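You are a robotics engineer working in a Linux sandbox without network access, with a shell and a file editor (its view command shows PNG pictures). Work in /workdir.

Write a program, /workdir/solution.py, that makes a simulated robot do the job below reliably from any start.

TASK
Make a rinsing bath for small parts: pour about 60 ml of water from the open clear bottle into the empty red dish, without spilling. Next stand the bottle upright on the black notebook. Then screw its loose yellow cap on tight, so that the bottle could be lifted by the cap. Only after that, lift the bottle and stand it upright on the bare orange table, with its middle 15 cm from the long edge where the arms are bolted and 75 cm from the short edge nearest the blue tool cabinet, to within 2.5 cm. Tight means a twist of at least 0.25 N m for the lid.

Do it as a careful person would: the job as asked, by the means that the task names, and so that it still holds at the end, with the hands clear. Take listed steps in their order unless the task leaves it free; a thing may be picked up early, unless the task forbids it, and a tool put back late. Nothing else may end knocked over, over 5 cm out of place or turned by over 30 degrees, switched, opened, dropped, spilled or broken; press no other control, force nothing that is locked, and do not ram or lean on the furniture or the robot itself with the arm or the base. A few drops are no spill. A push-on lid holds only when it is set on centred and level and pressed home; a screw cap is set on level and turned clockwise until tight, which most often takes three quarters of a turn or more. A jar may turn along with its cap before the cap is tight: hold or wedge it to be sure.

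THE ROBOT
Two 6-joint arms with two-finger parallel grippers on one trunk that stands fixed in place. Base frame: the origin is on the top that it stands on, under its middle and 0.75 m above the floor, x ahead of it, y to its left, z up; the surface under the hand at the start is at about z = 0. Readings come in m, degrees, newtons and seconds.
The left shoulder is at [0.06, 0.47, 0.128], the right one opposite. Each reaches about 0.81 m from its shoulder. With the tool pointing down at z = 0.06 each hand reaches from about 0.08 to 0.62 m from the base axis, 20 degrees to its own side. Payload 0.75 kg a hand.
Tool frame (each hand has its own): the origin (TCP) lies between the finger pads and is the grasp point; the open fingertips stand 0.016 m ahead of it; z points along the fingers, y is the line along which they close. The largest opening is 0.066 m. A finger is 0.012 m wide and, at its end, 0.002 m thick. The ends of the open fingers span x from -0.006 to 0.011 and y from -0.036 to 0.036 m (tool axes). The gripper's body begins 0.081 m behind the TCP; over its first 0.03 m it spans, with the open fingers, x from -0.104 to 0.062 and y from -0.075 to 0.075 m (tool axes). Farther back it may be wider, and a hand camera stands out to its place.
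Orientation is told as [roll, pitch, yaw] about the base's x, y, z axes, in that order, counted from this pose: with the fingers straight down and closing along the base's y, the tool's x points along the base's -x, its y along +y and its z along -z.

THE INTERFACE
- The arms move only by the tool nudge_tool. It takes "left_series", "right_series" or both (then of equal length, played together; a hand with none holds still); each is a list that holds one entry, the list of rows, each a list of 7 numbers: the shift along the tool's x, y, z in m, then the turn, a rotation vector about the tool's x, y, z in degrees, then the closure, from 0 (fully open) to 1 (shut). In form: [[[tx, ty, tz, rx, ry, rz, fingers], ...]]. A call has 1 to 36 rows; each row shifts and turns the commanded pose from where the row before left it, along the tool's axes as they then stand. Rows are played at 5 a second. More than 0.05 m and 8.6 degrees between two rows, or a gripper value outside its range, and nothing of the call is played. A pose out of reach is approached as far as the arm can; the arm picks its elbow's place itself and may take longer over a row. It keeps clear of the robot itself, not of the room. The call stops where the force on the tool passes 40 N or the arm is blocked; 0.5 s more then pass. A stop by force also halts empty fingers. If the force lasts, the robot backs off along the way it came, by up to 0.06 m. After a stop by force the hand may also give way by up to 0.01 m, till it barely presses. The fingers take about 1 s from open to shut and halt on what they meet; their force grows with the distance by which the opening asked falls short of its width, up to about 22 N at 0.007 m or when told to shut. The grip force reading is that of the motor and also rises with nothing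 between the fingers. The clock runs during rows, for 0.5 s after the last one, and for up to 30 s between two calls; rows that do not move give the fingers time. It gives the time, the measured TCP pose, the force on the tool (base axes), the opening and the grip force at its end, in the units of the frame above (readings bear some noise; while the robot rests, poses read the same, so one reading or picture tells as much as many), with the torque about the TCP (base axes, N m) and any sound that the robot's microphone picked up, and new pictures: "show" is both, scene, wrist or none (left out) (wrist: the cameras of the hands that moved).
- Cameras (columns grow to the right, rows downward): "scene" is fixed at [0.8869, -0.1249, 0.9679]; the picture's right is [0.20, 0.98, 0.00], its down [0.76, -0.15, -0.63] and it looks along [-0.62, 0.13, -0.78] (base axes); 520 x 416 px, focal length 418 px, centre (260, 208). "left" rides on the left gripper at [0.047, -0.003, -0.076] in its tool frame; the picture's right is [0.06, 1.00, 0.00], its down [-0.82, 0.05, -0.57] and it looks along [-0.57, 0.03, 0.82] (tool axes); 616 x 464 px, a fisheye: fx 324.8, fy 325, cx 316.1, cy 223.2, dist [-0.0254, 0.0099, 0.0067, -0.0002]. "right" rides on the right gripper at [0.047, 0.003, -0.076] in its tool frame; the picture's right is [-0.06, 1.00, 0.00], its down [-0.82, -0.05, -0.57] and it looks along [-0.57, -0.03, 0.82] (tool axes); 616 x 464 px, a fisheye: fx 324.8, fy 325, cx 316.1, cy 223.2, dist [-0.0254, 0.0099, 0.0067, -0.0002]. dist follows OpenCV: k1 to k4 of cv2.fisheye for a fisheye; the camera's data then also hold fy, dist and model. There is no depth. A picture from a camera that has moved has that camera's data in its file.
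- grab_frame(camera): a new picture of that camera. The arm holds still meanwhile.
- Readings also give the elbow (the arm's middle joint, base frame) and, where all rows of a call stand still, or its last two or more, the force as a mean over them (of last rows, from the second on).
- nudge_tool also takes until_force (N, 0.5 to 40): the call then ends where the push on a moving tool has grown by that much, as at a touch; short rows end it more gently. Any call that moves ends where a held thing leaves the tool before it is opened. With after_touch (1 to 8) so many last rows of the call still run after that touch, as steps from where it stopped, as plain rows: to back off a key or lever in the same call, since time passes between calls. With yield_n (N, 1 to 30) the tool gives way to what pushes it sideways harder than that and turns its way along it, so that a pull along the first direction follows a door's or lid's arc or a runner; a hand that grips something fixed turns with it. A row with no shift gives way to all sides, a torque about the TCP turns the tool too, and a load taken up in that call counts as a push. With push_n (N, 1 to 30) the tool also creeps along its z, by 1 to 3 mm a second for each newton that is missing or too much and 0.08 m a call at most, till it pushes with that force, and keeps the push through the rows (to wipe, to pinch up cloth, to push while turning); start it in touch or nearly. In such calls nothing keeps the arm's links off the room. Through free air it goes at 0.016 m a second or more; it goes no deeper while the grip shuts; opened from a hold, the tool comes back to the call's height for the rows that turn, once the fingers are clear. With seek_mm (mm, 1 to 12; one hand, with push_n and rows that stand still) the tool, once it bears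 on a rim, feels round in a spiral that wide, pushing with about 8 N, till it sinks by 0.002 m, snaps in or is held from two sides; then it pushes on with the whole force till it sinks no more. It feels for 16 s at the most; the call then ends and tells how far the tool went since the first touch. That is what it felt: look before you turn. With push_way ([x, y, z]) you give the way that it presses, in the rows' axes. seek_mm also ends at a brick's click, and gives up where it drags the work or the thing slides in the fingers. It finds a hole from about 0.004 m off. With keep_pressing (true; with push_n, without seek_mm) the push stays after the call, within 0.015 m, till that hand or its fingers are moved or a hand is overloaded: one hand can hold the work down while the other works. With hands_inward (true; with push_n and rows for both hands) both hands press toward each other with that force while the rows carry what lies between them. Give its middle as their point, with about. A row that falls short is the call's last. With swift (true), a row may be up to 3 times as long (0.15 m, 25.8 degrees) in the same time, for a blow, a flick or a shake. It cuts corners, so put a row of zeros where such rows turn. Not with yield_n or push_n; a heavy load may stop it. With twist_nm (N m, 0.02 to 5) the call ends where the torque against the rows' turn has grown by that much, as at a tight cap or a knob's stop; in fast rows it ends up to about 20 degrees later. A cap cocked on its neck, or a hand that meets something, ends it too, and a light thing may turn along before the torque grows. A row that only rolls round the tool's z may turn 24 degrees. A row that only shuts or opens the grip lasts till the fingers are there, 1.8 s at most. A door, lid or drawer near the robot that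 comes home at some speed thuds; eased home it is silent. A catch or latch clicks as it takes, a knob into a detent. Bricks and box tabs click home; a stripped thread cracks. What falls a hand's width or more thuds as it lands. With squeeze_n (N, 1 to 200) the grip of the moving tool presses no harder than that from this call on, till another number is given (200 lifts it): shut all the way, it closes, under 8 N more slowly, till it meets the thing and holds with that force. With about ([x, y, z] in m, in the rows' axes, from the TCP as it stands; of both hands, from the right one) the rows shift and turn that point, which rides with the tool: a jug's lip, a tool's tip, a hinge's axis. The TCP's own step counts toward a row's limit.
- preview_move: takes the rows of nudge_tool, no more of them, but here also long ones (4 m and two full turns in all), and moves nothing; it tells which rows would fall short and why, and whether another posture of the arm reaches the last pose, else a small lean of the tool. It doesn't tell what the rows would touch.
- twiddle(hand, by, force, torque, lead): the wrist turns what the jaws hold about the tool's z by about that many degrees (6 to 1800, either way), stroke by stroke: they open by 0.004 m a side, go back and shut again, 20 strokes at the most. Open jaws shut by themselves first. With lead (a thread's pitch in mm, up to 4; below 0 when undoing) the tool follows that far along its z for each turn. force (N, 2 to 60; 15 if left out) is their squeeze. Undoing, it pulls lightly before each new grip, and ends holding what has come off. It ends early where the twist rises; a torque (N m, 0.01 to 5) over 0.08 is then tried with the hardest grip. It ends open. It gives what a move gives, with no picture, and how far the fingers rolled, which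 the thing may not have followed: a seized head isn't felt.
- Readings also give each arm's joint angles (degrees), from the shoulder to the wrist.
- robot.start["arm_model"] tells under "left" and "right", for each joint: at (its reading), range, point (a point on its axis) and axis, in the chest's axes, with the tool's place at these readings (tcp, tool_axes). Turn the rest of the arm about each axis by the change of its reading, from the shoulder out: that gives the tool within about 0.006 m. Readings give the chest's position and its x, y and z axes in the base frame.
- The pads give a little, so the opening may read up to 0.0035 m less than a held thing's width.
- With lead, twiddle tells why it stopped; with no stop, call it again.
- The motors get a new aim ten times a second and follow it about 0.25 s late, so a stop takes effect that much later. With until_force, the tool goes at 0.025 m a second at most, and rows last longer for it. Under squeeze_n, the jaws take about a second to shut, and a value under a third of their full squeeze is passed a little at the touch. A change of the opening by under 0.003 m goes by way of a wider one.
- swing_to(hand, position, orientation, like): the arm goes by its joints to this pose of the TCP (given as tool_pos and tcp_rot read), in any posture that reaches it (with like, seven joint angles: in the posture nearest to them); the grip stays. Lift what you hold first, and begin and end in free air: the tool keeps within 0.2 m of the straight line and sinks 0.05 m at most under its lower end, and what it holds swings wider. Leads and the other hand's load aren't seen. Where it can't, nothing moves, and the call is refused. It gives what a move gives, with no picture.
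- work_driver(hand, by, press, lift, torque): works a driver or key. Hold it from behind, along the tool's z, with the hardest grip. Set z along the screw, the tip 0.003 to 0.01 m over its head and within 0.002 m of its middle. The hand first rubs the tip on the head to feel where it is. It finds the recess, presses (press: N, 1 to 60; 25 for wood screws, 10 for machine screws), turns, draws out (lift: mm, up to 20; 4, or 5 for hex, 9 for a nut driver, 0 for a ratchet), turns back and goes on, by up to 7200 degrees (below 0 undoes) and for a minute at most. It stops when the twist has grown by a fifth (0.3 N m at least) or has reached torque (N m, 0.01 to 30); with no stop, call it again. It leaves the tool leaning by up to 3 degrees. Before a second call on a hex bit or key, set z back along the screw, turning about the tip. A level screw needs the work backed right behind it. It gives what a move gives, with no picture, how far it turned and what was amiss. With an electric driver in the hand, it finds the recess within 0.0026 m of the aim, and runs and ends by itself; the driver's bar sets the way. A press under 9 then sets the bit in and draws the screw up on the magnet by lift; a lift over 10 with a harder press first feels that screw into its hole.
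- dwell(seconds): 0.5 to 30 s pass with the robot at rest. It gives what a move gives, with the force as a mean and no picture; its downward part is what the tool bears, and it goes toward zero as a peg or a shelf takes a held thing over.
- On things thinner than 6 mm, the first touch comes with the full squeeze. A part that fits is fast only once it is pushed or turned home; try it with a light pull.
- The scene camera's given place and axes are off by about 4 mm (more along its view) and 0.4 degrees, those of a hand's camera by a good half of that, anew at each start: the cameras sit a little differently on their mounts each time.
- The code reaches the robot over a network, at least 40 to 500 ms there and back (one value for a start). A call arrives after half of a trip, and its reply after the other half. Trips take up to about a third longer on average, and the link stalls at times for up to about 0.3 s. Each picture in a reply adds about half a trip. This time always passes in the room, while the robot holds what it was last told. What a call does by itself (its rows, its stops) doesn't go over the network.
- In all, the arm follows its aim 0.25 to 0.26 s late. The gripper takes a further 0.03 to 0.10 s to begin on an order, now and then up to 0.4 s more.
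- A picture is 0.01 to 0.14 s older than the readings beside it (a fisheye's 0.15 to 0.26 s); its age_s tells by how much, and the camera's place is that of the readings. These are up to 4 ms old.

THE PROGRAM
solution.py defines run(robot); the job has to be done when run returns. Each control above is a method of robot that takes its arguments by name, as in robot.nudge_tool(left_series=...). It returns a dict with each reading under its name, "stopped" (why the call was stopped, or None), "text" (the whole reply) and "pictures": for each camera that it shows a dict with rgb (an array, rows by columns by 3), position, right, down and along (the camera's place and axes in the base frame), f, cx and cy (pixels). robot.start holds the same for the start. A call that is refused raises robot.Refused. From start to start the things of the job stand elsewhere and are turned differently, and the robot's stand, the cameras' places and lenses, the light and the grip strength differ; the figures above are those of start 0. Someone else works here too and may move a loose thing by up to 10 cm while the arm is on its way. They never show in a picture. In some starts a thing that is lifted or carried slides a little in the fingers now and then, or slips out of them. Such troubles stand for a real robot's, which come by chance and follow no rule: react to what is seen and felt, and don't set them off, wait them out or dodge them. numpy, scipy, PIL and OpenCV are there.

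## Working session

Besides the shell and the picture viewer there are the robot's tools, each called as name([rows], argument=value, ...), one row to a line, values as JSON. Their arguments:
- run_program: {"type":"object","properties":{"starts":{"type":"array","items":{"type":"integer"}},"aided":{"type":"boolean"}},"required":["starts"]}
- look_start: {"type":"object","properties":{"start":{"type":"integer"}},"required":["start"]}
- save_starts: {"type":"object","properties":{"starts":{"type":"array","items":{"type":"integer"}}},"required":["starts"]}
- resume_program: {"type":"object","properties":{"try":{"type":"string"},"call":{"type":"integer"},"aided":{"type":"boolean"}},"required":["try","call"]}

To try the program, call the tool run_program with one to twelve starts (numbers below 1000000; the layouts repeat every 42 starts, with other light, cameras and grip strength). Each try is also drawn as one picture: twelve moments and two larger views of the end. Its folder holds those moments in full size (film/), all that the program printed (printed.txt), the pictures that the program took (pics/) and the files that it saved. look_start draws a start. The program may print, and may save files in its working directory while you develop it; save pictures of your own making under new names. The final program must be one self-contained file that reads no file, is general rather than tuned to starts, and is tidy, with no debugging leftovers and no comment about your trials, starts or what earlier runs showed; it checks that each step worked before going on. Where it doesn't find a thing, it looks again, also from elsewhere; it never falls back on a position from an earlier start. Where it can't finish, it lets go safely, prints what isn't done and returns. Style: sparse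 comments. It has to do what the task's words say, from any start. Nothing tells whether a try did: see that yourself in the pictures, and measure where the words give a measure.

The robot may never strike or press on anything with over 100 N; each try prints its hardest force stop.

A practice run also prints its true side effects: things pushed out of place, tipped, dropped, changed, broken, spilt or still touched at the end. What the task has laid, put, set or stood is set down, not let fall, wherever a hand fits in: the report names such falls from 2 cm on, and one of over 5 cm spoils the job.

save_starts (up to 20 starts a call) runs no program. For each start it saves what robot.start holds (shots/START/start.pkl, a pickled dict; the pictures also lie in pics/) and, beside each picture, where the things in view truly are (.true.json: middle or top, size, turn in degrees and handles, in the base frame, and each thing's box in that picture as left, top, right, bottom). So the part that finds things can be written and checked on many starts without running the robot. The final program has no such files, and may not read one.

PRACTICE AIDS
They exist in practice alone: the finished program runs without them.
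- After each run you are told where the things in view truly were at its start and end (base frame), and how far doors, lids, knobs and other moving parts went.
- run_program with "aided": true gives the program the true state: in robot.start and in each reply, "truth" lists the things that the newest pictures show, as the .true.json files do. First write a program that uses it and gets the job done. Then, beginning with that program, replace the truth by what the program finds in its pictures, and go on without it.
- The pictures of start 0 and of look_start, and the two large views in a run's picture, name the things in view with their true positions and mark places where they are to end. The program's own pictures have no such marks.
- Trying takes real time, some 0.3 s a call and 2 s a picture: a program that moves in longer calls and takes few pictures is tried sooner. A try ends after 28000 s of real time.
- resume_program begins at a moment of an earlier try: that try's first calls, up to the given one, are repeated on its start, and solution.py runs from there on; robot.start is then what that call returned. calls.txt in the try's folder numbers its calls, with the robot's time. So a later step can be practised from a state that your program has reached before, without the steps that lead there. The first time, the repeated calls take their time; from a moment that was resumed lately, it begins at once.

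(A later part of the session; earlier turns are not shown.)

View /workdir/dev/sheet0.png

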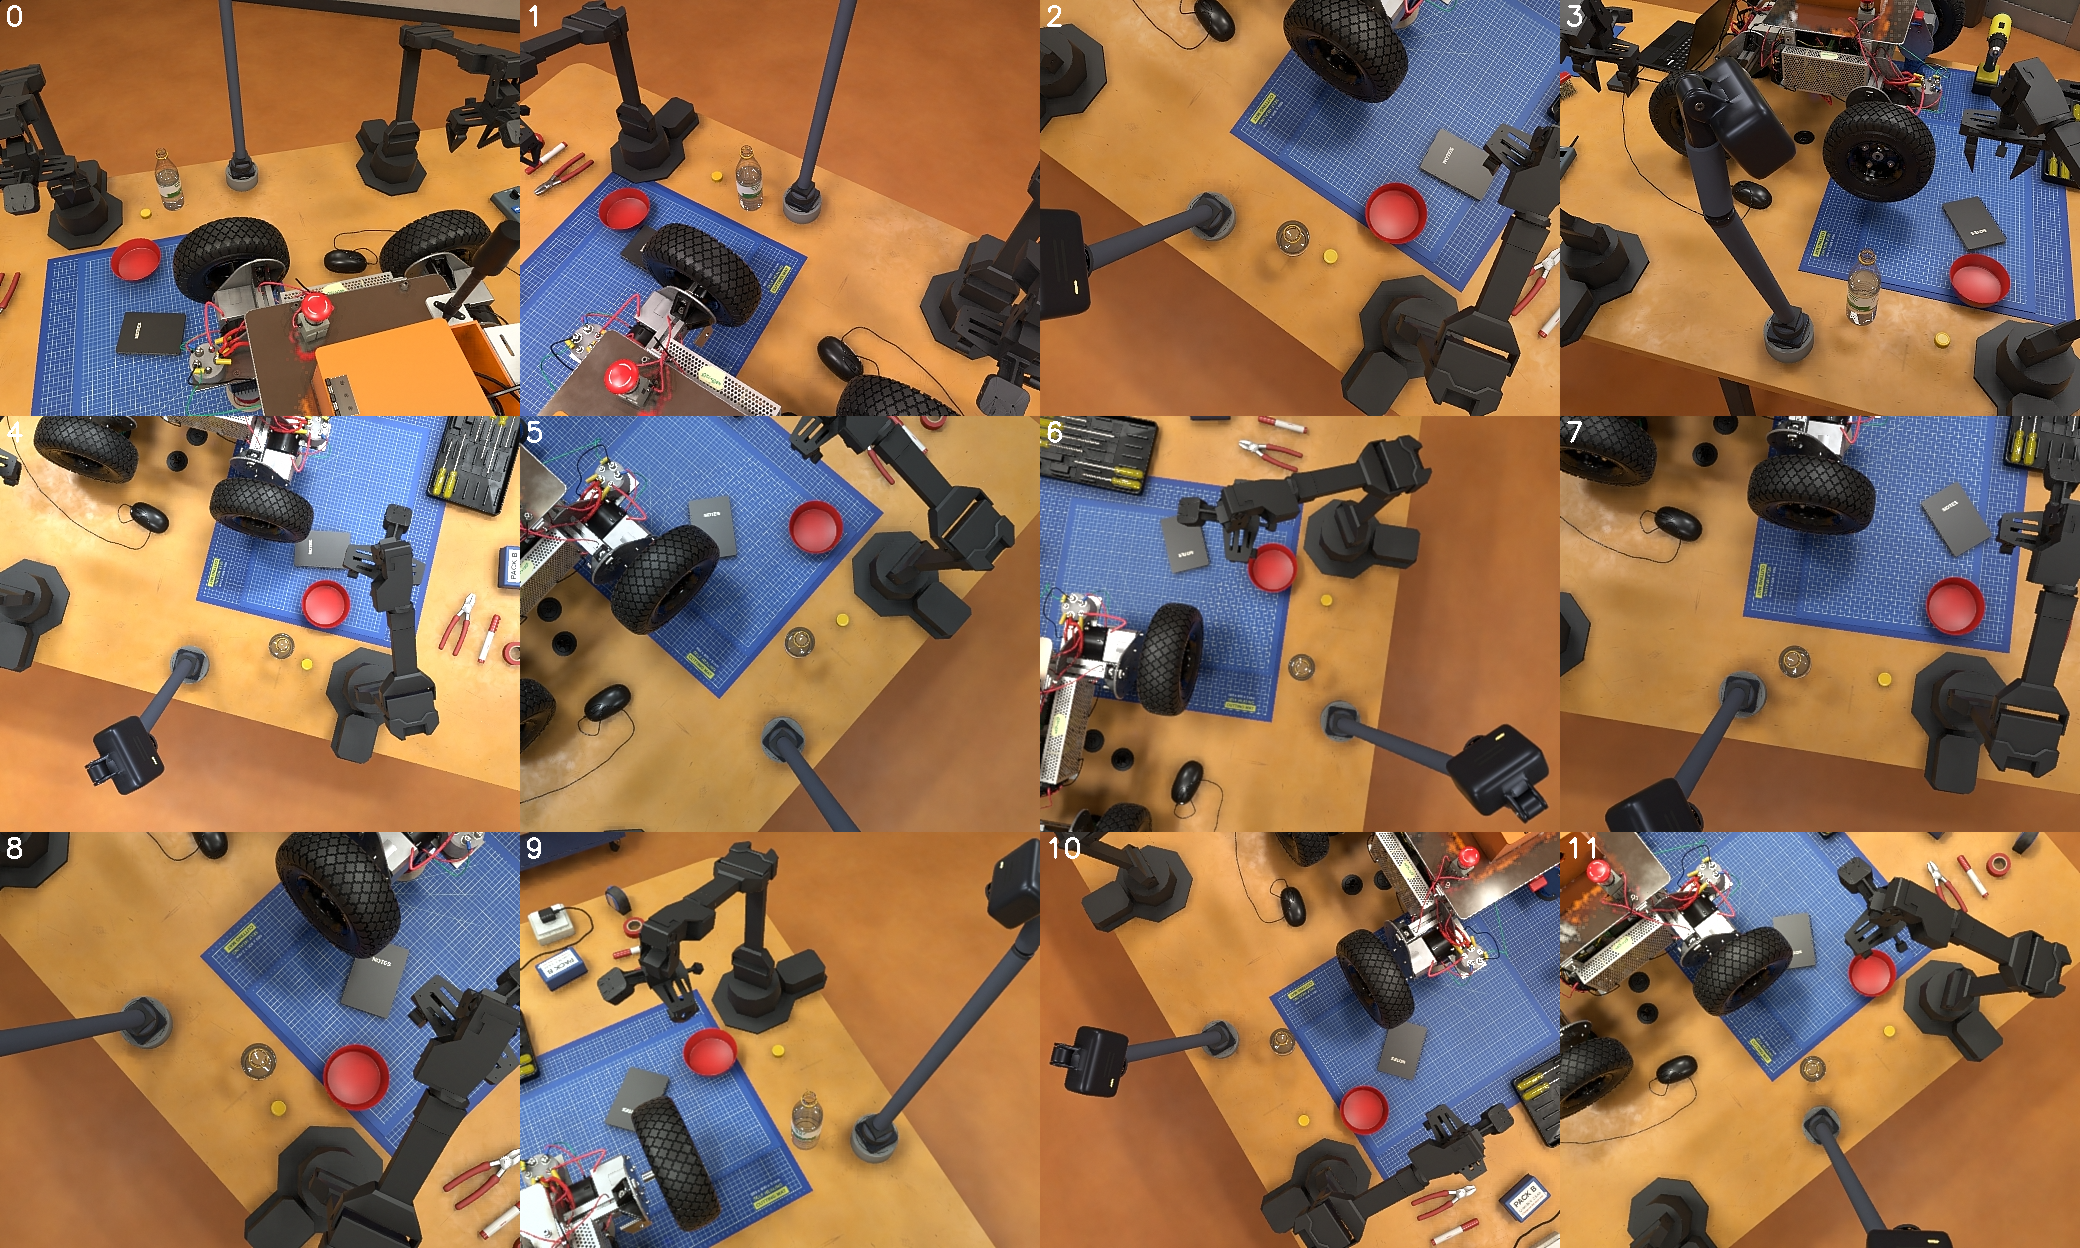

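View /workdir/dev/sheet1.png

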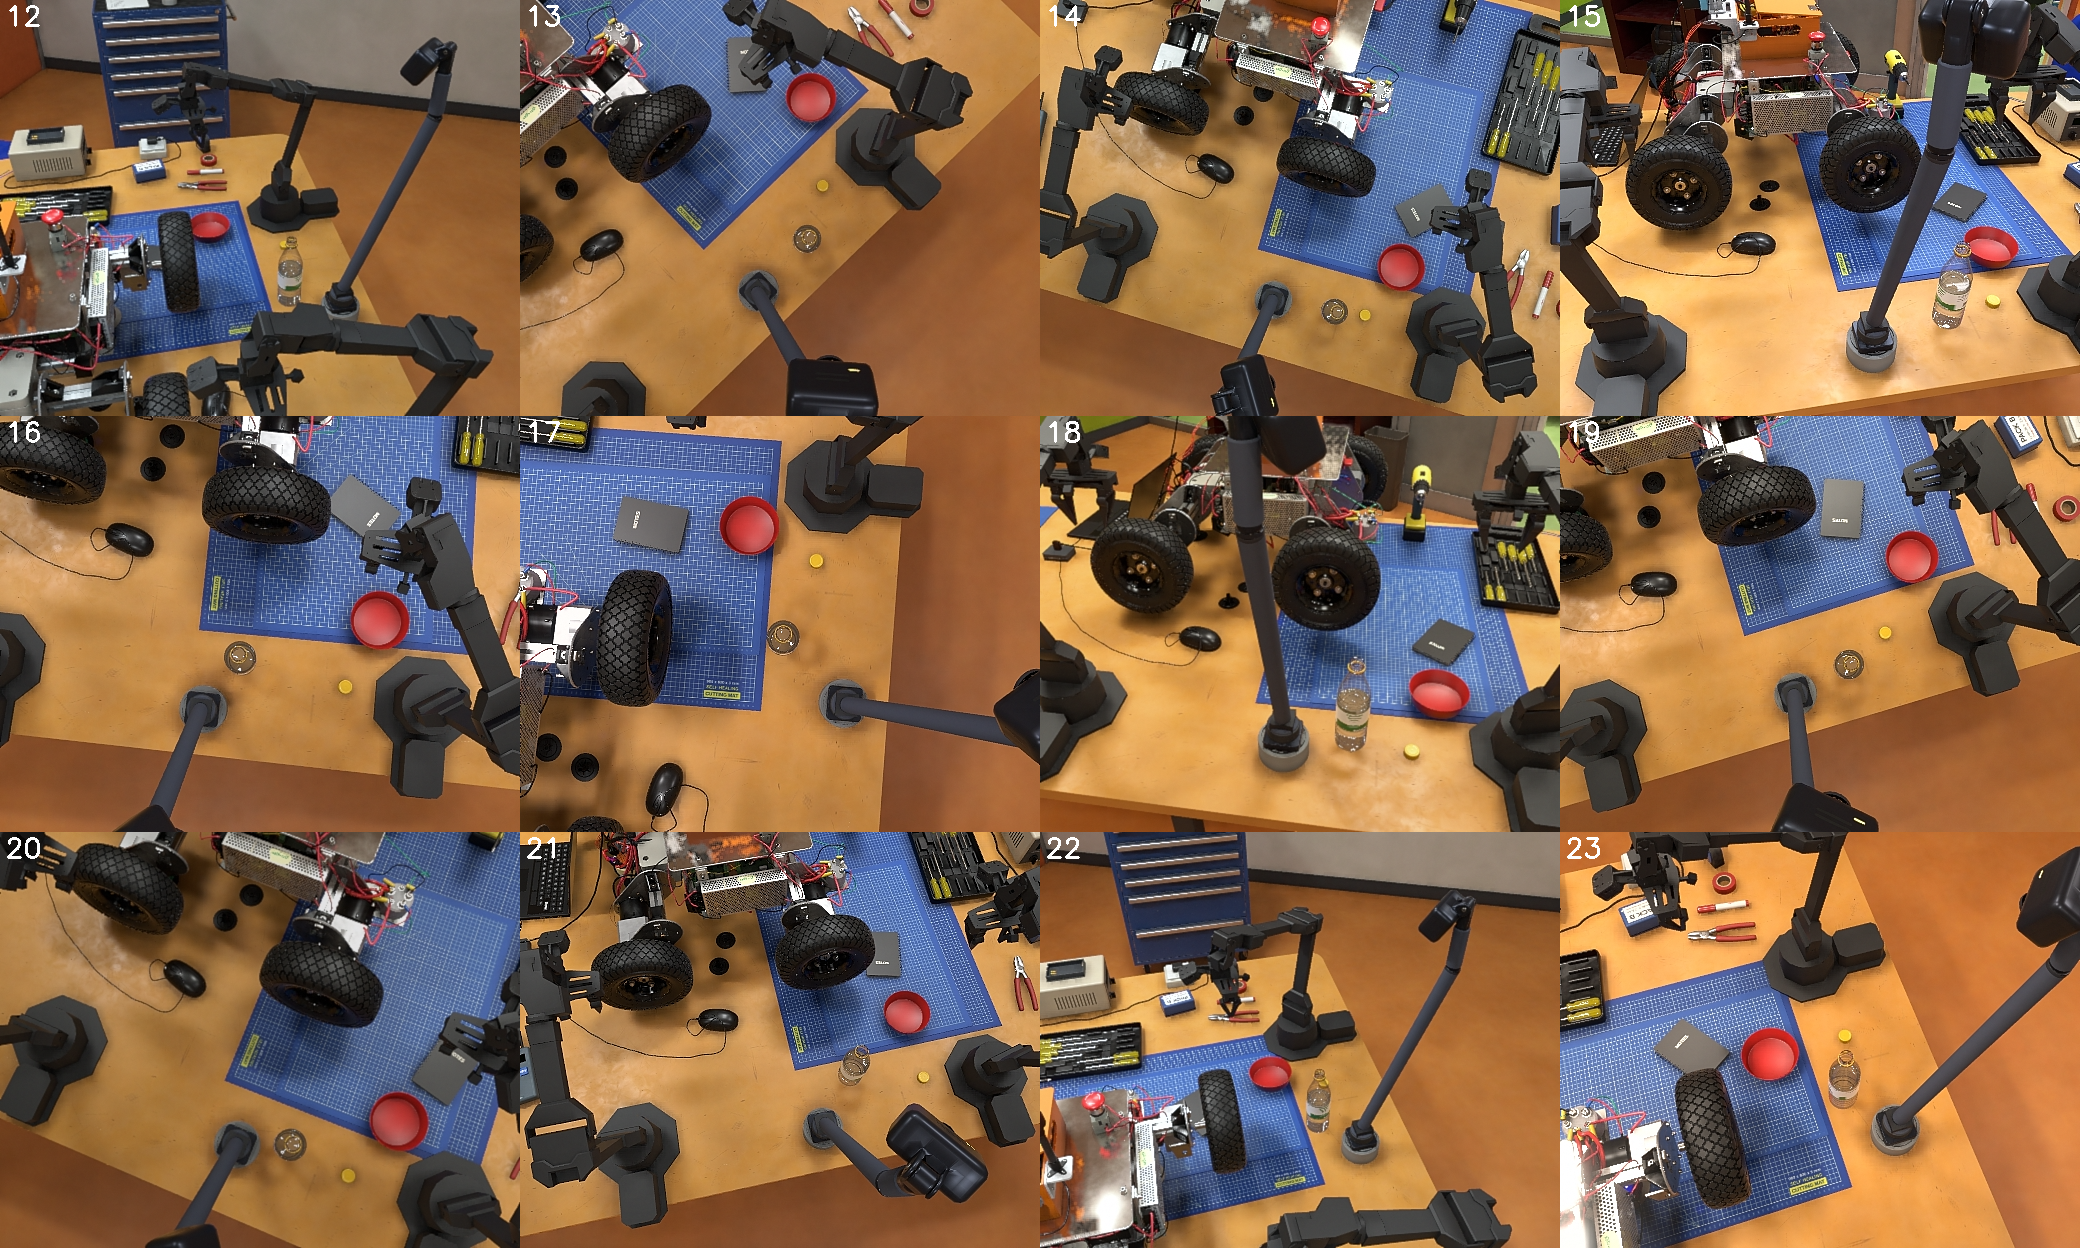

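View /workdir/dev/sheet2.png

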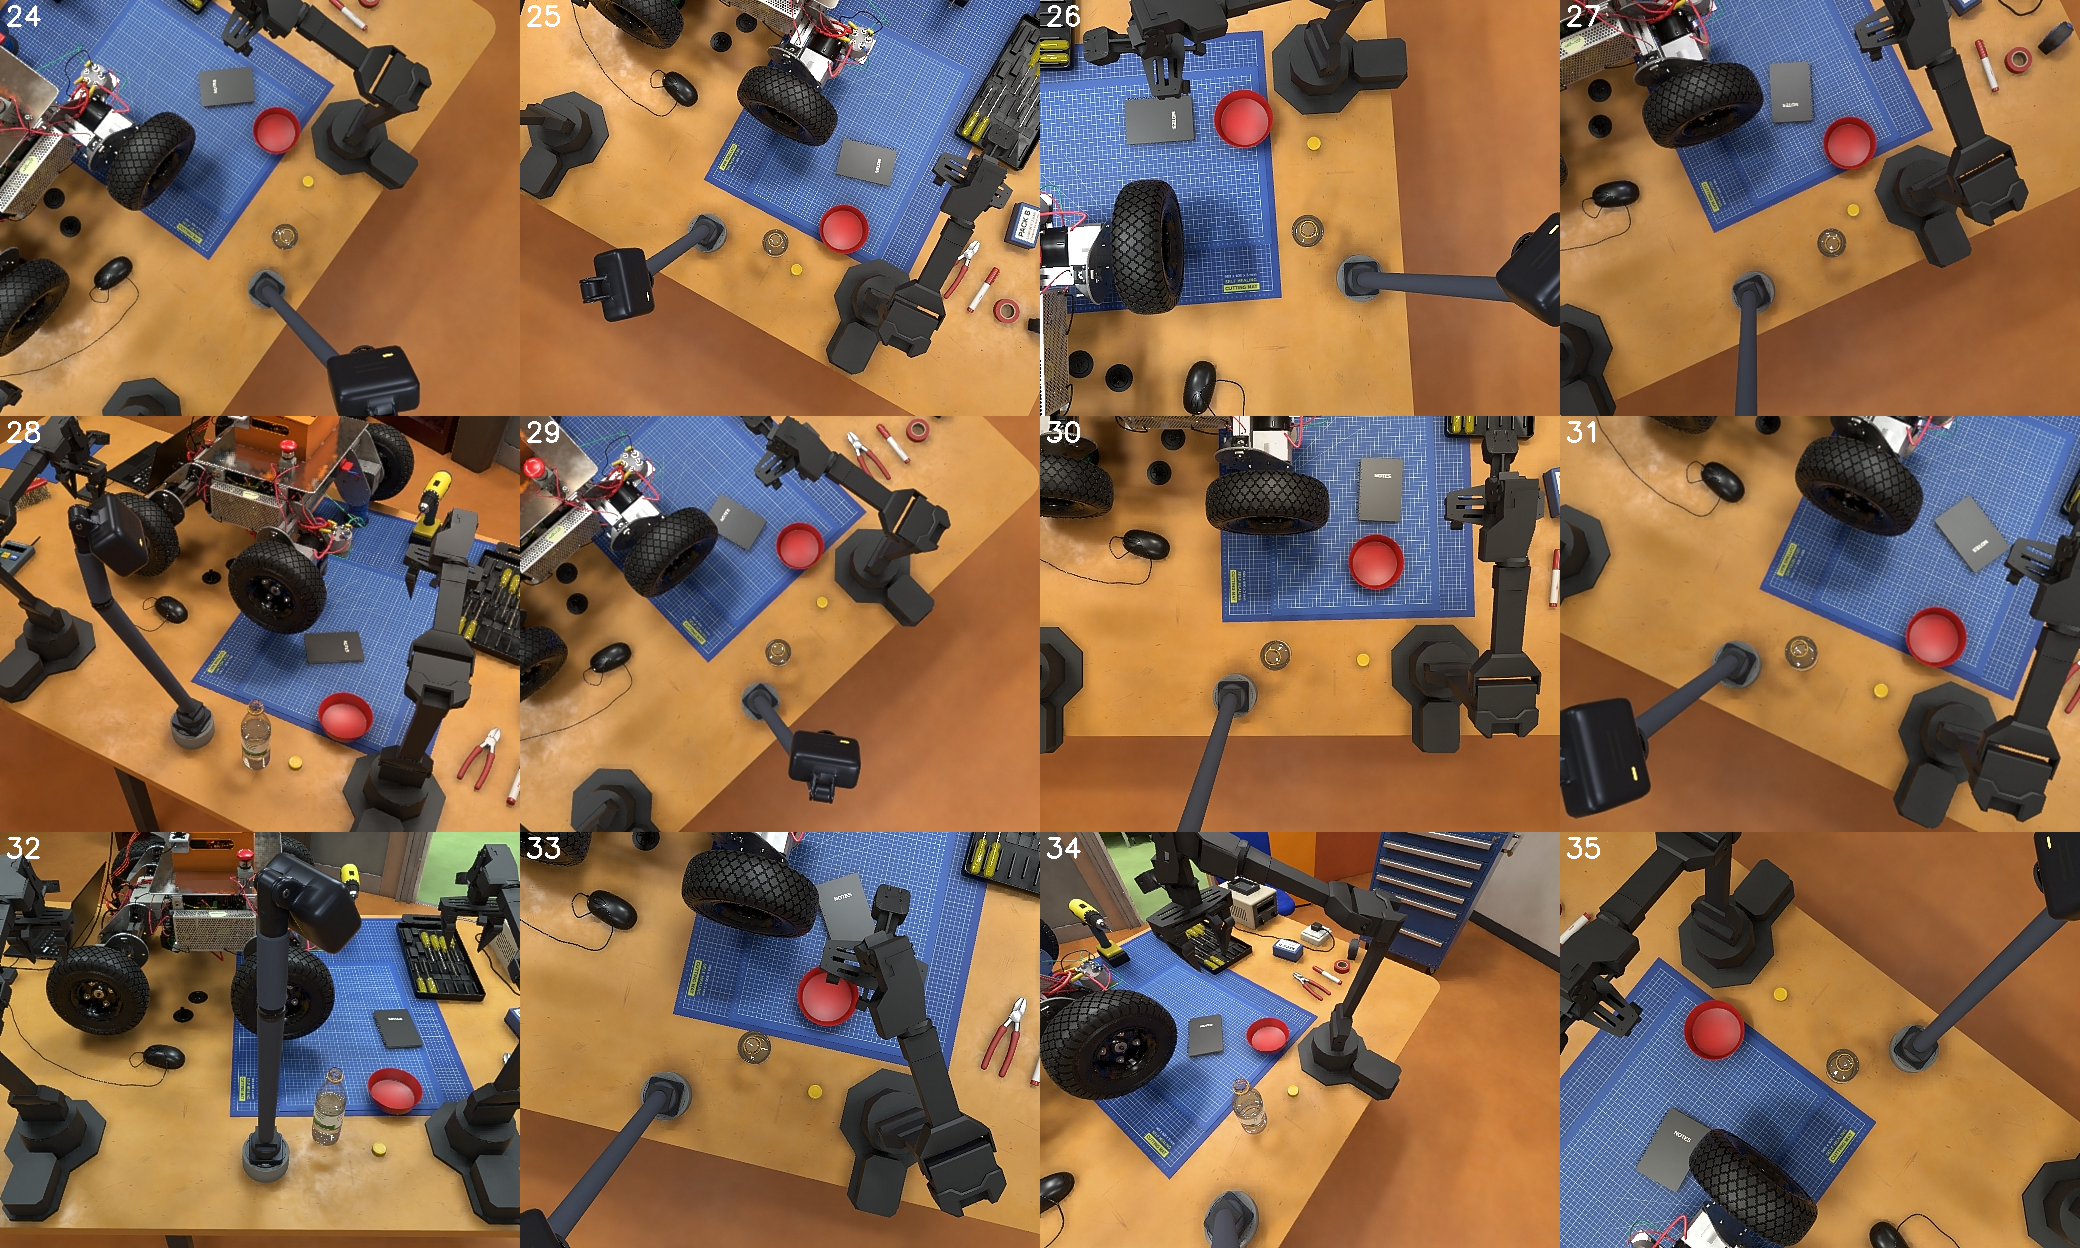

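View /workdir/dev/sheet3.png

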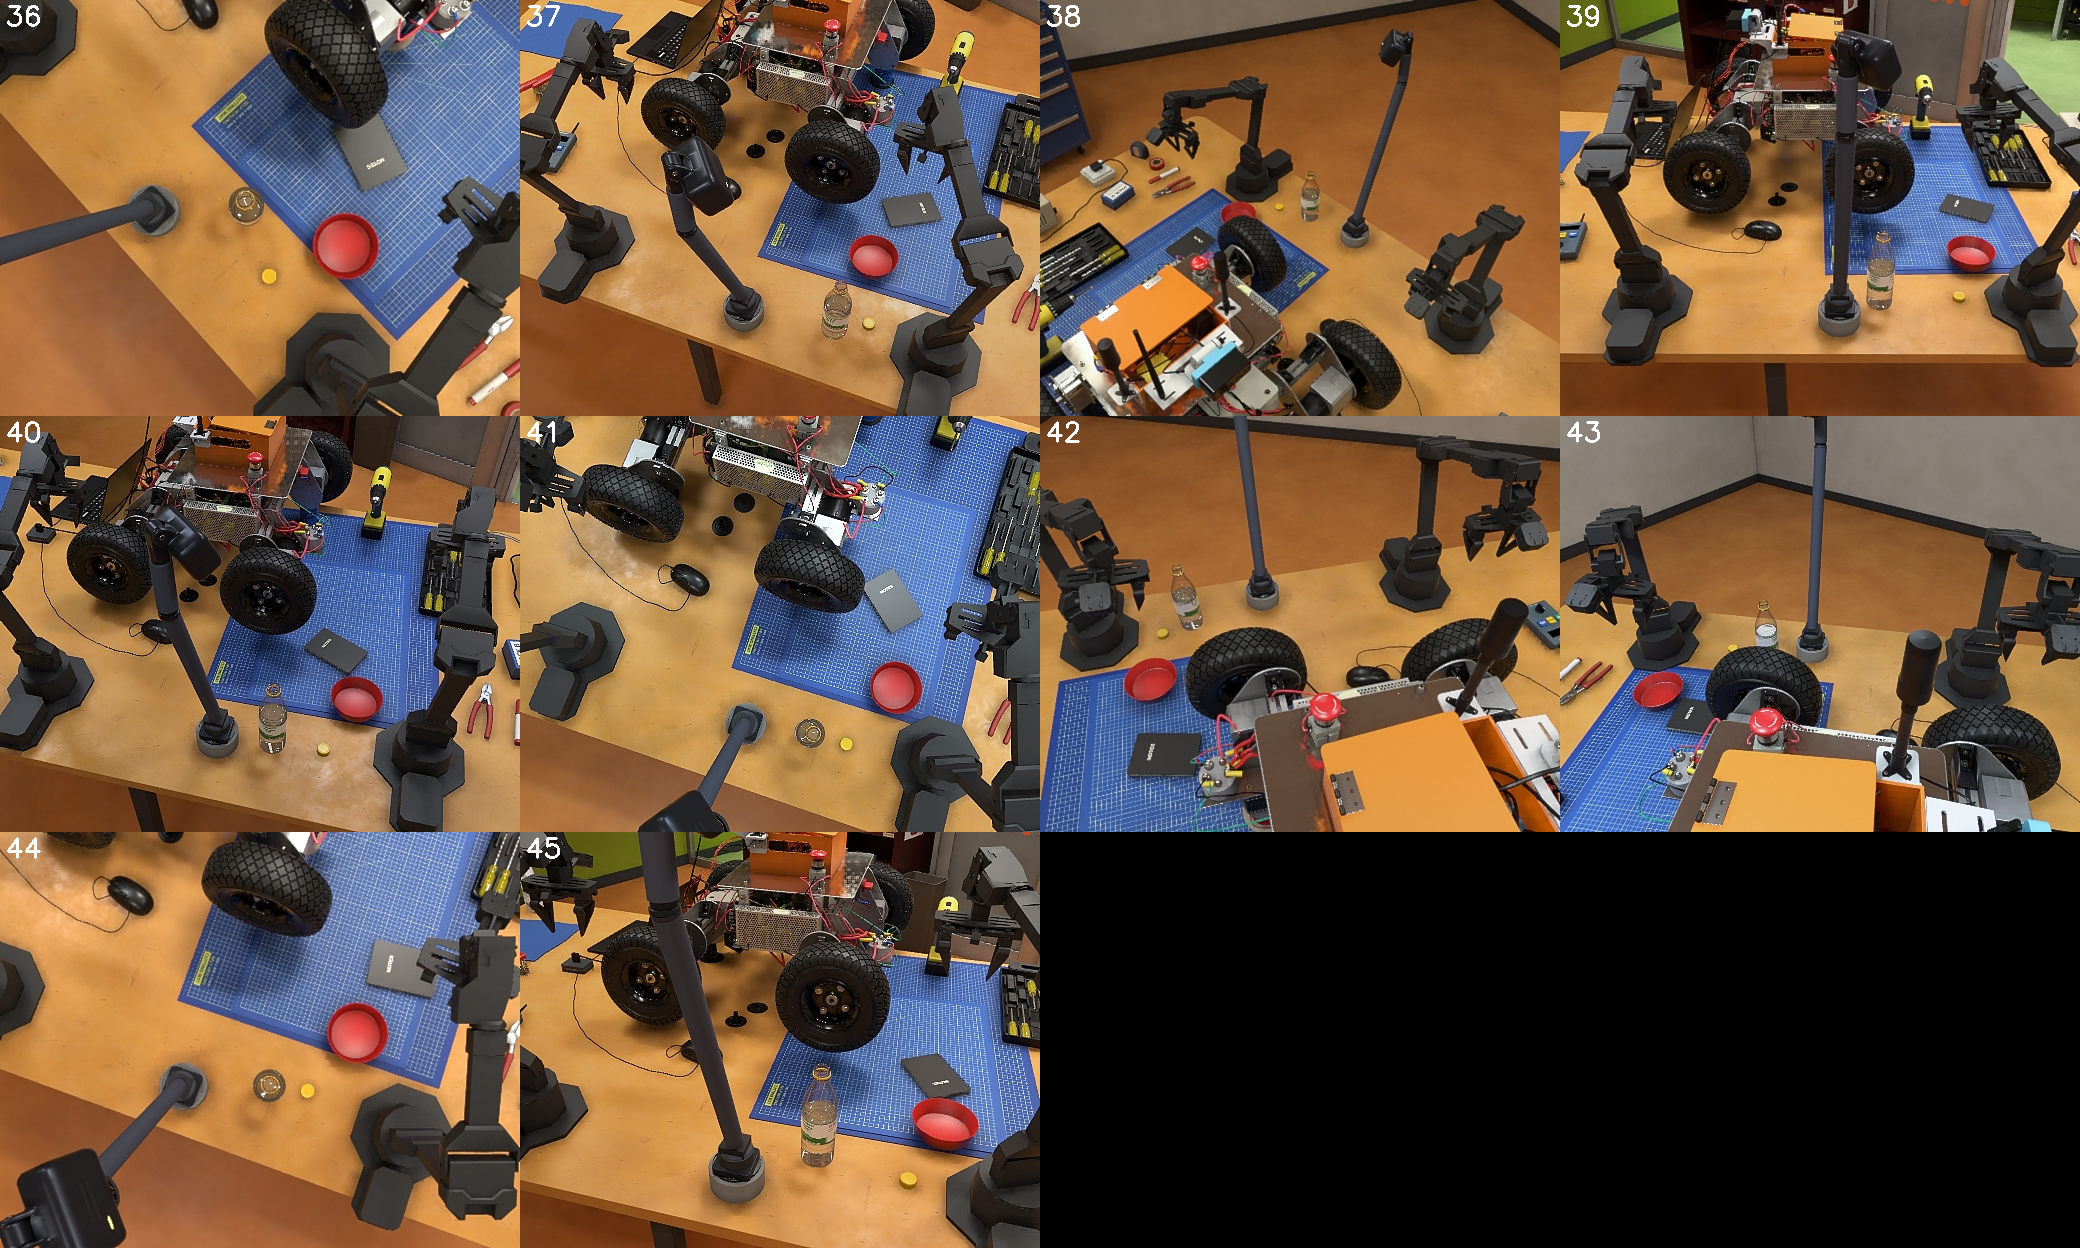

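```bash
cd /workdir; cat > dev/lib0.py <<'E'
import numpy as np, cv2, pickle
from scipy.spatial.transform import Rotation as Rot

R0 = np.diag([-1.0, 1.0, -1.0])
def rpy_to_R(rpy): return Rot.from_euler('xyz', rpy, degrees=True).as_matrix() @ R0
def R_to_rpy(R): return Rot.from_matrix(R @ R0).as_euler('xyz', degrees=True)
def rotv(v): return Rot.from_rotvec(v, degrees=True).as_matrix()
def logR(R): return Rot.from_matrix(R).as_rotvec(degrees=True)
def unit(v):
    v = np.asarray(v, float); return v / np.linalg.norm(v)
def tool_R(heading, down, roll=0.0):
    """z points to `heading`, `down` degrees under the horizon; roll 0 has the camera below."""
    return rotv([0, 0, heading]) @ rotv([0, down - 90, 0]) @ R0 @ rotv([0, 0, roll])

class Kin:
    def __init__(s, start, side='right'):
        m = start['arm_model'][side]
        s.idx = [0, 1, 3, 4, 5, 6]
        c = np.array(start['chest position'])
        s.at = np.array(m['at'])[s.idx]
        s.rng = np.array(m['range'])[s.idx]
        s.pt = np.array(m['point'])[s.idx] + c
        s.ax = np.array([unit(m['axis'][i]) for i in s.idx])
        s.tcp = np.array(m['tcp']) + c
        s.R = Rot.from_matrix(np.array(m['tool_axes']).T).as_matrix()
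    def fk(s, q, full=False):
        R = np.eye(3); t = np.zeros(3); P = []; A = []
        for i in range(6):
            P.append(R @ s.pt[i] + t); A.append(R @ s.ax[i])
            Ri = cv2.Rodrigues(s.ax[i] * np.radians(q[i] - s.at[i]))[0]
            t = t + R @ (s.pt[i] - Ri @ s.pt[i]); R = R @ Ri
        p = R @ s.tcp + t
        return (p, R @ s.R, np.array(P), np.array(A)) if full else (p, R @ s.R)
    def ik(s, p, R, q0, it=60):
        q = np.array(q0, float)
        for _ in range(it):
            pc, Rc, P, A = s.fk(q, True)
            e = np.r_[p - pc, 0.3 * cv2.Rodrigues(R @ Rc.T)[0].ravel()]
            if np.linalg.norm(e) < 2e-4: break
            J = np.vstack([np.cross(A, pc - P).T, 0.3 * A.T])
            d = np.degrees(J.T @ np.linalg.solve(J @ J.T + 1e-4 * np.eye(6), e))
            q = np.clip(q + d * min(1, 15 / np.abs(d).max()), s.rng[:, 0], s.rng[:, 1])
        return q, np.linalg.norm(e)
E
python3 - <<'E'
import sys; sys.path.insert(0,'/workdir/dev')
from lib0 import *
d=pickle.load(open('/workdir/shots/0/start.pkl','rb'))
k=Kin(d)
np.set_printoptions(precision=3,suppress=True)
for s in [1,2,3,4]:
    e=pickle.load(open(f'/workdir/shots/{s}/start.pkl','rb'))
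    p,R=k.fk(np.array(e['right_joint angles'])[k.idx]); print(p,e['right_tool_pos'],R_to_rpy(R),e['right_tcp_rot'])
for b in [(0.052,-0.217),(0.128,-0.075),(0.003,-0.165),(0.06,-0.13)]:
  for z in [0.1,0.19]:
    for down in [0,15,30,45,60]:
        h=np.degrees(np.arctan2(b[1]+0.47,b[0]-0.06))
        q,e=k.ik(np.array([*b,z]),tool_R(h,down),[h,0,100,0,0,0],200)
        print(b,z,down,q,round(e,4),k.fk(q,True)[2][4])
ims=[]
import json
for s in [0,3,15,18,32,39,45,12,34]:
    im=cv2.imread(f'/workdir/shots/{s}/pics/000_scene.png')
    t=[t for t in json.load(open(f'/workdir/shots/{s}/pics/000_scene.true.json'))['things'] if t['name']=='water bottle'][0]['box']
    cx,cy=(t[0]+t[2])//2,(t[1]+t[3])//2
    ims.append(cv2.resize(cv2.getRectSubPix(im,(50,120),(cx,cy)),None,fx=4.4,fy=4.4,interpolation=cv2.INTER_CUBIC))
cv2.imwrite('/workdir/dev/v.png',np.hstack(ims))
E
```

```text
[ 0.367 -0.447  0.321] [0.3667, -0.4474, 0.3205] [0.055 0.555 0.085] [0.0, 0.5, 0.0]
[ 0.323 -0.41   0.322] [0.3227, -0.4096, 0.3216] [-0.085  0.34   0.155] [-0.1, 0.3, 0.1]
[ 0.27  -0.32   0.321] [0.2699, -0.3199, 0.321] [-0.286  0.359  0.054] [-0.2, 0.3, 0.1]
[ 0.282 -0.361  0.377] [0.2813, -0.361, 0.3763] [-0.217  0.4   -0.046] [-0.2, 0.4, 0.0]
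(0.052, -0.217) 0.1 0 [  91.865   28.27   178.       0.069 -105.      -0.015] 0.0735 [ 0.058 -0.408  0.095]
(0.052, -0.217) 0.1 15 [ 91.853 -21.486 178.      0.06  -52.509  -0.072] 0.0099 [ 0.058 -0.405  0.154]
(0.052, -0.217) 0.1 30 [ 91.835 -39.812 170.812   0.133 -10.951  -0.164] 0.0 [ 0.057 -0.39   0.2  ]
(0.052, -0.217) 0.1 45 [ 91.83  -39.302 160.806  -0.081  13.546   0.047] 0.0 [ 0.056 -0.358  0.241]
(0.052, -0.217) 0.1 60 [ 91.826 -32.781 150.514  -0.023  32.318  -0.012] 0.0 [ 0.055 -0.317  0.273]
(0.052, -0.217) 0.19 0 [ 91.857 -48.68  175.764   0.088 -37.035  -0.117] 0.0 [ 0.058 -0.417  0.19 ]
(0.052, -0.217) 0.19 15 [ 91.82  -58.538 166.75    0.198  -3.162  -0.242] 0.0 [ 0.058 -0.41   0.242]
(0.052, -0.217) 0.19 30 [ 91.84  -55.78  156.573  -0.093  19.257   0.057] 0.0 [ 0.057 -0.39   0.29 ]
(0.052, -0.217) 0.19 45 [ 91.833 -48.555 146.233  -0.033  37.372  -0.004] 0.0 [ 0.056 -0.358  0.331]
(0.052, -0.217) 0.19 60 [ 91.826 -39.483 136.095  -0.015  53.439  -0.023] 0.0 [ 0.055 -0.317  0.363]
(0.128, -0.075) 0.1 0 [ 80.237  17.837 152.111   0.012 -79.897  -0.05 ] 0.0 [ 0.094 -0.272  0.1  ]
(0.128, -0.075) 0.1 15 [ 80.237   3.999 150.882   0.015 -49.827  -0.055] 0.0002 [ 0.095 -0.265  0.152]
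(0.128, -0.075) 0.1 30 [ 80.237  -4.223 144.817   0.029 -20.544  -0.071] 0.0 [ 0.099 -0.245  0.2  ]
(0.128, -0.075) 0.1 45 [ 80.235  -5.88  135.54   -0.066   5.39    0.022] 0.0001 [ 0.104 -0.214  0.241]
(0.128, -0.075) 0.1 60 [ 80.235  -2.657 124.346  -0.013  28.361  -0.031] 0.0 [ 0.111 -0.173  0.273]
(0.128, -0.075) 0.19 0 [ 80.237  -6.551 150.63    0.015 -54.024  -0.056] 0.0001 [ 0.094 -0.272  0.19 ]
(0.128, -0.075) 0.19 15 [ 80.237 -15.599 145.227   0.027 -24.574  -0.07 ] 0.0001 [ 0.095 -0.265  0.242]
(0.128, -0.075) 0.19 30 [ 80.231 -18.09  136.319  -0.065   1.822   0.019] 0.0 [ 0.099 -0.245  0.29 ]
(0.128, -0.075) 0.19 45 [ 80.236 -15.47  125.363  -0.017  25.157  -0.028] 0.0002 [ 0.104 -0.214  0.331]
(0.128, -0.075) 0.19 60 [ 80.235  -9.471 113.132  -0.008  46.389  -0.037] 0.0 [ 0.111 -0.173  0.363]
(0.003, -0.165) 0.1 0 [100.615  16.737 169.585   0.037 -96.267  -0.044] 0.0 [ 0.04  -0.361  0.1  ]
(0.003, -0.165) 0.1 15 [100.614  -8.496 168.484   0.041 -54.937  -0.063] 0.0 [ 0.038 -0.355  0.152]
(0.003, -0.165) 0.1 30 [100.609 -21.948 161.629   0.079 -19.631  -0.109] 0.0 [ 0.035 -0.335  0.2  ]
(0.003, -0.165) 0.1 45 [100.602 -23.874 152.023  -0.131   6.902   0.096] 0.0 [ 0.029 -0.304  0.241]
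(0.003, -0.165) 0.1 60 [100.6   -19.665 141.375  -0.025  28.341  -0.01 ] 0.0 [ 0.021 -0.263  0.273]
(0.003, -0.165) 0.19 0 [100.615 -25.874 167.125   0.047 -51.197  -0.077] 0.0 [ 0.04  -0.361  0.19 ]
(0.003, -0.165) 0.19 15 [100.612 -37.701 159.99    0.103 -17.243  -0.138] 0.0001 [ 0.038 -0.355  0.242]
(0.003, -0.165) 0.19 30 [100.603 -38.943 150.248  -0.131   8.744   0.093] 0.0 [ 0.035 -0.335  0.29 ]
(0.003, -0.165) 0.19 45 [100.604 -34.474 139.525  -0.037  29.998  -0.   ] 0.0 [ 0.029 -0.304  0.331]
(0.003, -0.165) 0.19 60 [100.6   -27.112 128.515  -0.015  48.648  -0.022] 0.0 [ 0.021 -0.263  0.363]
(0.06, -0.13) 0.1 0 [ 90.015  16.004 163.963   0.022 -89.916  -0.048] 0.0 [ 0.06 -0.33  0.1 ]
(0.06, -0.13) 0.1 15 [ 90.015  -3.963 162.809   0.026 -53.792  -0.058] 0.0 [ 0.06  -0.323  0.152]
(0.06, -0.13) 0.1 30 [ 90.013 -15.281 156.359   0.048 -21.023  -0.085] 0.0001 [ 0.06  -0.303  0.2  ]
(0.06, -0.13) 0.1 45 [ 90.008 -17.361 146.899  -0.109   5.513   0.069] 0.0 [ 0.06  -0.271  0.241]
(0.06, -0.13) 0.1 60 [ 90.008 -13.717 136.135  -0.019  27.634  -0.021] 0.0002 [ 0.06  -0.23   0.273]
(0.06, -0.13) 0.19 0 [ 90.015 -18.306 161.946   0.028 -53.588  -0.064] 0.0 [ 0.06 -0.33  0.19]
(0.06, -0.13) 0.19 15 [ 90.014 -29.357 155.53    0.056 -21.124  -0.095] 0.0 [ 0.06  -0.323  0.242]
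(0.06, -0.13) 0.19 30 [ 90.003 -31.409 146.129  -0.074   5.328   0.03 ] 0.0001 [ 0.06  -0.303  0.29 ]
(0.06, -0.13) 0.19 45 [ 90.01  -27.848 135.296  -0.027  27.602  -0.014] 0.0 [ 0.06  -0.271  0.331]
(0.06, -0.13) 0.19 60 [ 90.008 -21.105 123.904  -0.011  47.252  -0.03 ] 0.0 [ 0.06  -0.23   0.363]
```

View /workdir/dev/v.png

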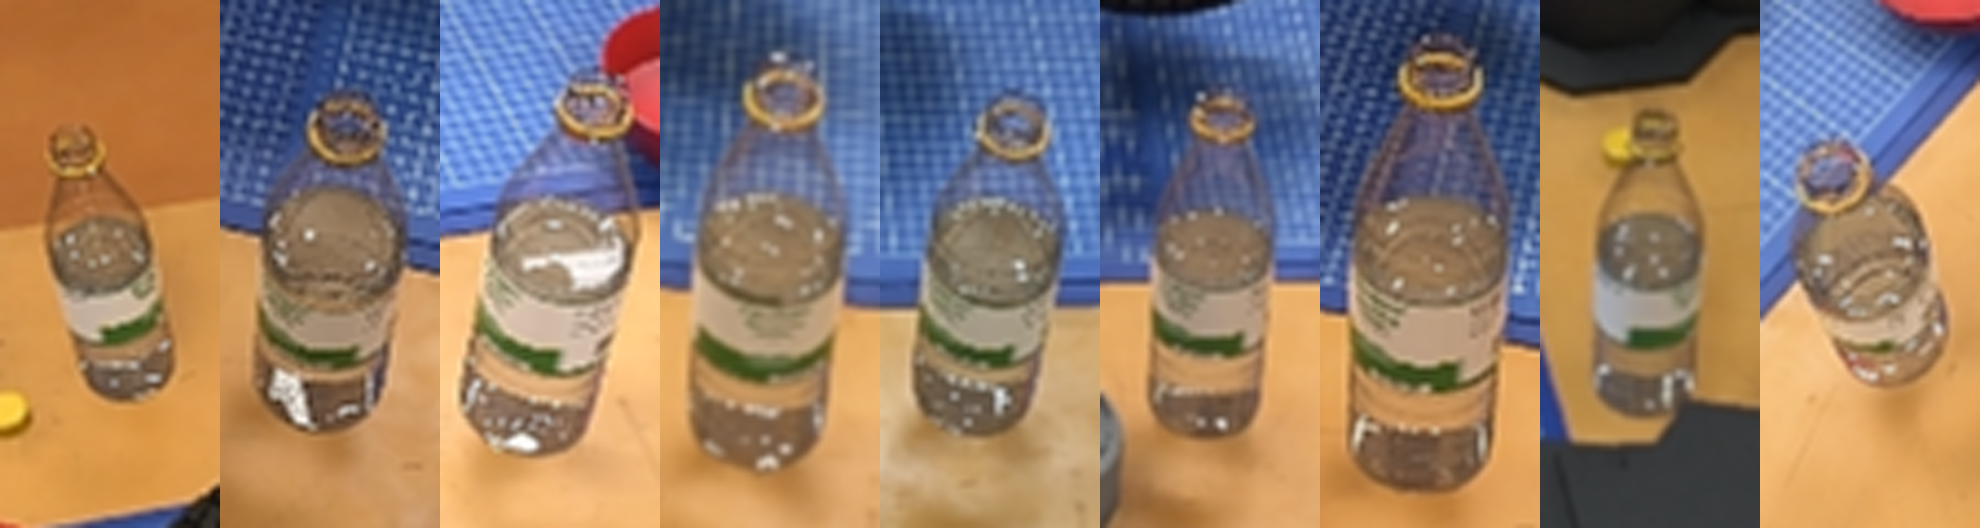

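```bash
cd /workdir; cat > dev/lib1.py <<'E'

class Arm:
    def __init__(s, robot):
        s.r = robot; s.kin = Kin(robot.start); s.take(robot.start)
        s.cp, s.cR = s.p.copy(), s.R.copy(); s.g = 0.0 if s.w > 0.06 else 1.0; s.log = []
    def take(s, d):
        s.d = d; s.p = np.array(d['right_tool_pos']); s.R = rpy_to_R(d['right_tcp_rot'])
        s.q = np.array(d['right_joint angles'])[s.kin.idx]; s.w = d['right_width']; s.F = np.array(d['right_ft_force'])
    def say(s, tag=''):
        d = s.d
        print(tag, 't', d['t'], 'p', s.p, 'cmd-p mm', np.round((s.cp - s.p) * 1000, 1), 'dR', np.round(logR(s.cR @ s.R.T), 1), 'q', s.q, 'F', s.F, 'T', d['right_ft_torque'], 'w', s.w, d['right_grip_force'], d['stopped'])
    def rows_to(s, p, R, g=None, v=0.03, w=6.0, p0=None, R1=None):
        p0 = s.cp if p0 is None else p0; R1 = s.cR if R1 is None else R1
        g = s.g if g is None else g
        rv = logR(R1.T @ R)
        n = max(1, int(np.ceil(max(np.linalg.norm(p - p0) / v, np.linalg.norm(rv) / w))))
        rows = []
        for i in range(n):
            Ri = R1 @ rotv(rv * i / n)
            rows.append([*(Ri.T @ (p - p0) / n), *(rv / n), g])
        return rows
    def play(s, rows, **kw):
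        for k in range(0, len(rows), 36):
            part = [[float(x) for x in r] for r in rows[k:k + 36]]
            s.take(s.r.nudge_tool(right_series=[part], **kw))
            for r in part:
                s.cp = s.cp + s.cR @ np.array(r[:3]); s.cR = s.cR @ rotv(r[3:6]); s.g = r[6]
            if s.d['stopped']: break
        return s.d
    def move(s, p, R=None, g=None, v=0.03, w=6.0, **kw):
        return s.play(s.rows_to(np.array(p, float), s.cR if R is None else R, g, v, w), **kw)
    def grab(s, cam='right', tag=''):
        d = s.r.grab_frame(camera=cam)
        s.log.append(dict(tag=tag, pic=d['pictures'][cam], truth=d.get('truth'), d={k: v for k, v in s.d.items() if k != 'pictures'}))
        pickle.dump(s.log, open('log.pkl', 'wb'))
        return d
np.set_printoptions(precision=4, suppress=True, linewidth=250)
E
cat > dev/exp1.py <<'E'

def run(robot):
    a = Arm(robot)
    print(robot.start['truth'] if 0 else type(robot.start['truth']))
    b = np.array([0.052, -0.217, 0.0])
    a.say('start')
    a.move([0.25, -0.35, 0.34], tool_R(30, 90)); a.say('m1'); print(a.d['text']); print(a.d.keys())
    d = a.grab(); print(d.keys(), d['text']); print(d['truth'])
    a.move(a.cp); a.say('zero')
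    a.move(a.cp); a.say('zero')
    a.move([0.15, -0.27, 0.34], tool_R(60, 90)); a.say('m2'); a.grab()
    a.move([0.052, -0.24, 0.30], tool_R(90, 90)); a.say('m3'); a.grab()
    a.move([0.052, -0.217, 0.25], tool_R(90, 90)); a.say('m4'); a.grab()
    a.move([0.052, -0.26, 0.30], tool_R(90, 70)); a.say('m5')
    a.move([0.052, -0.28, 0.22], tool_R(90, 60)); a.say('m6'); a.grab()
    a.move([0.052, -0.275, 0.15], tool_R(90, 50)); a.say('m7'); a.grab(); a.grab('scene')
E
cat dev/lib0.py dev/lib1.py dev/exp1.py > solution.py
```

```text
(no output)
```

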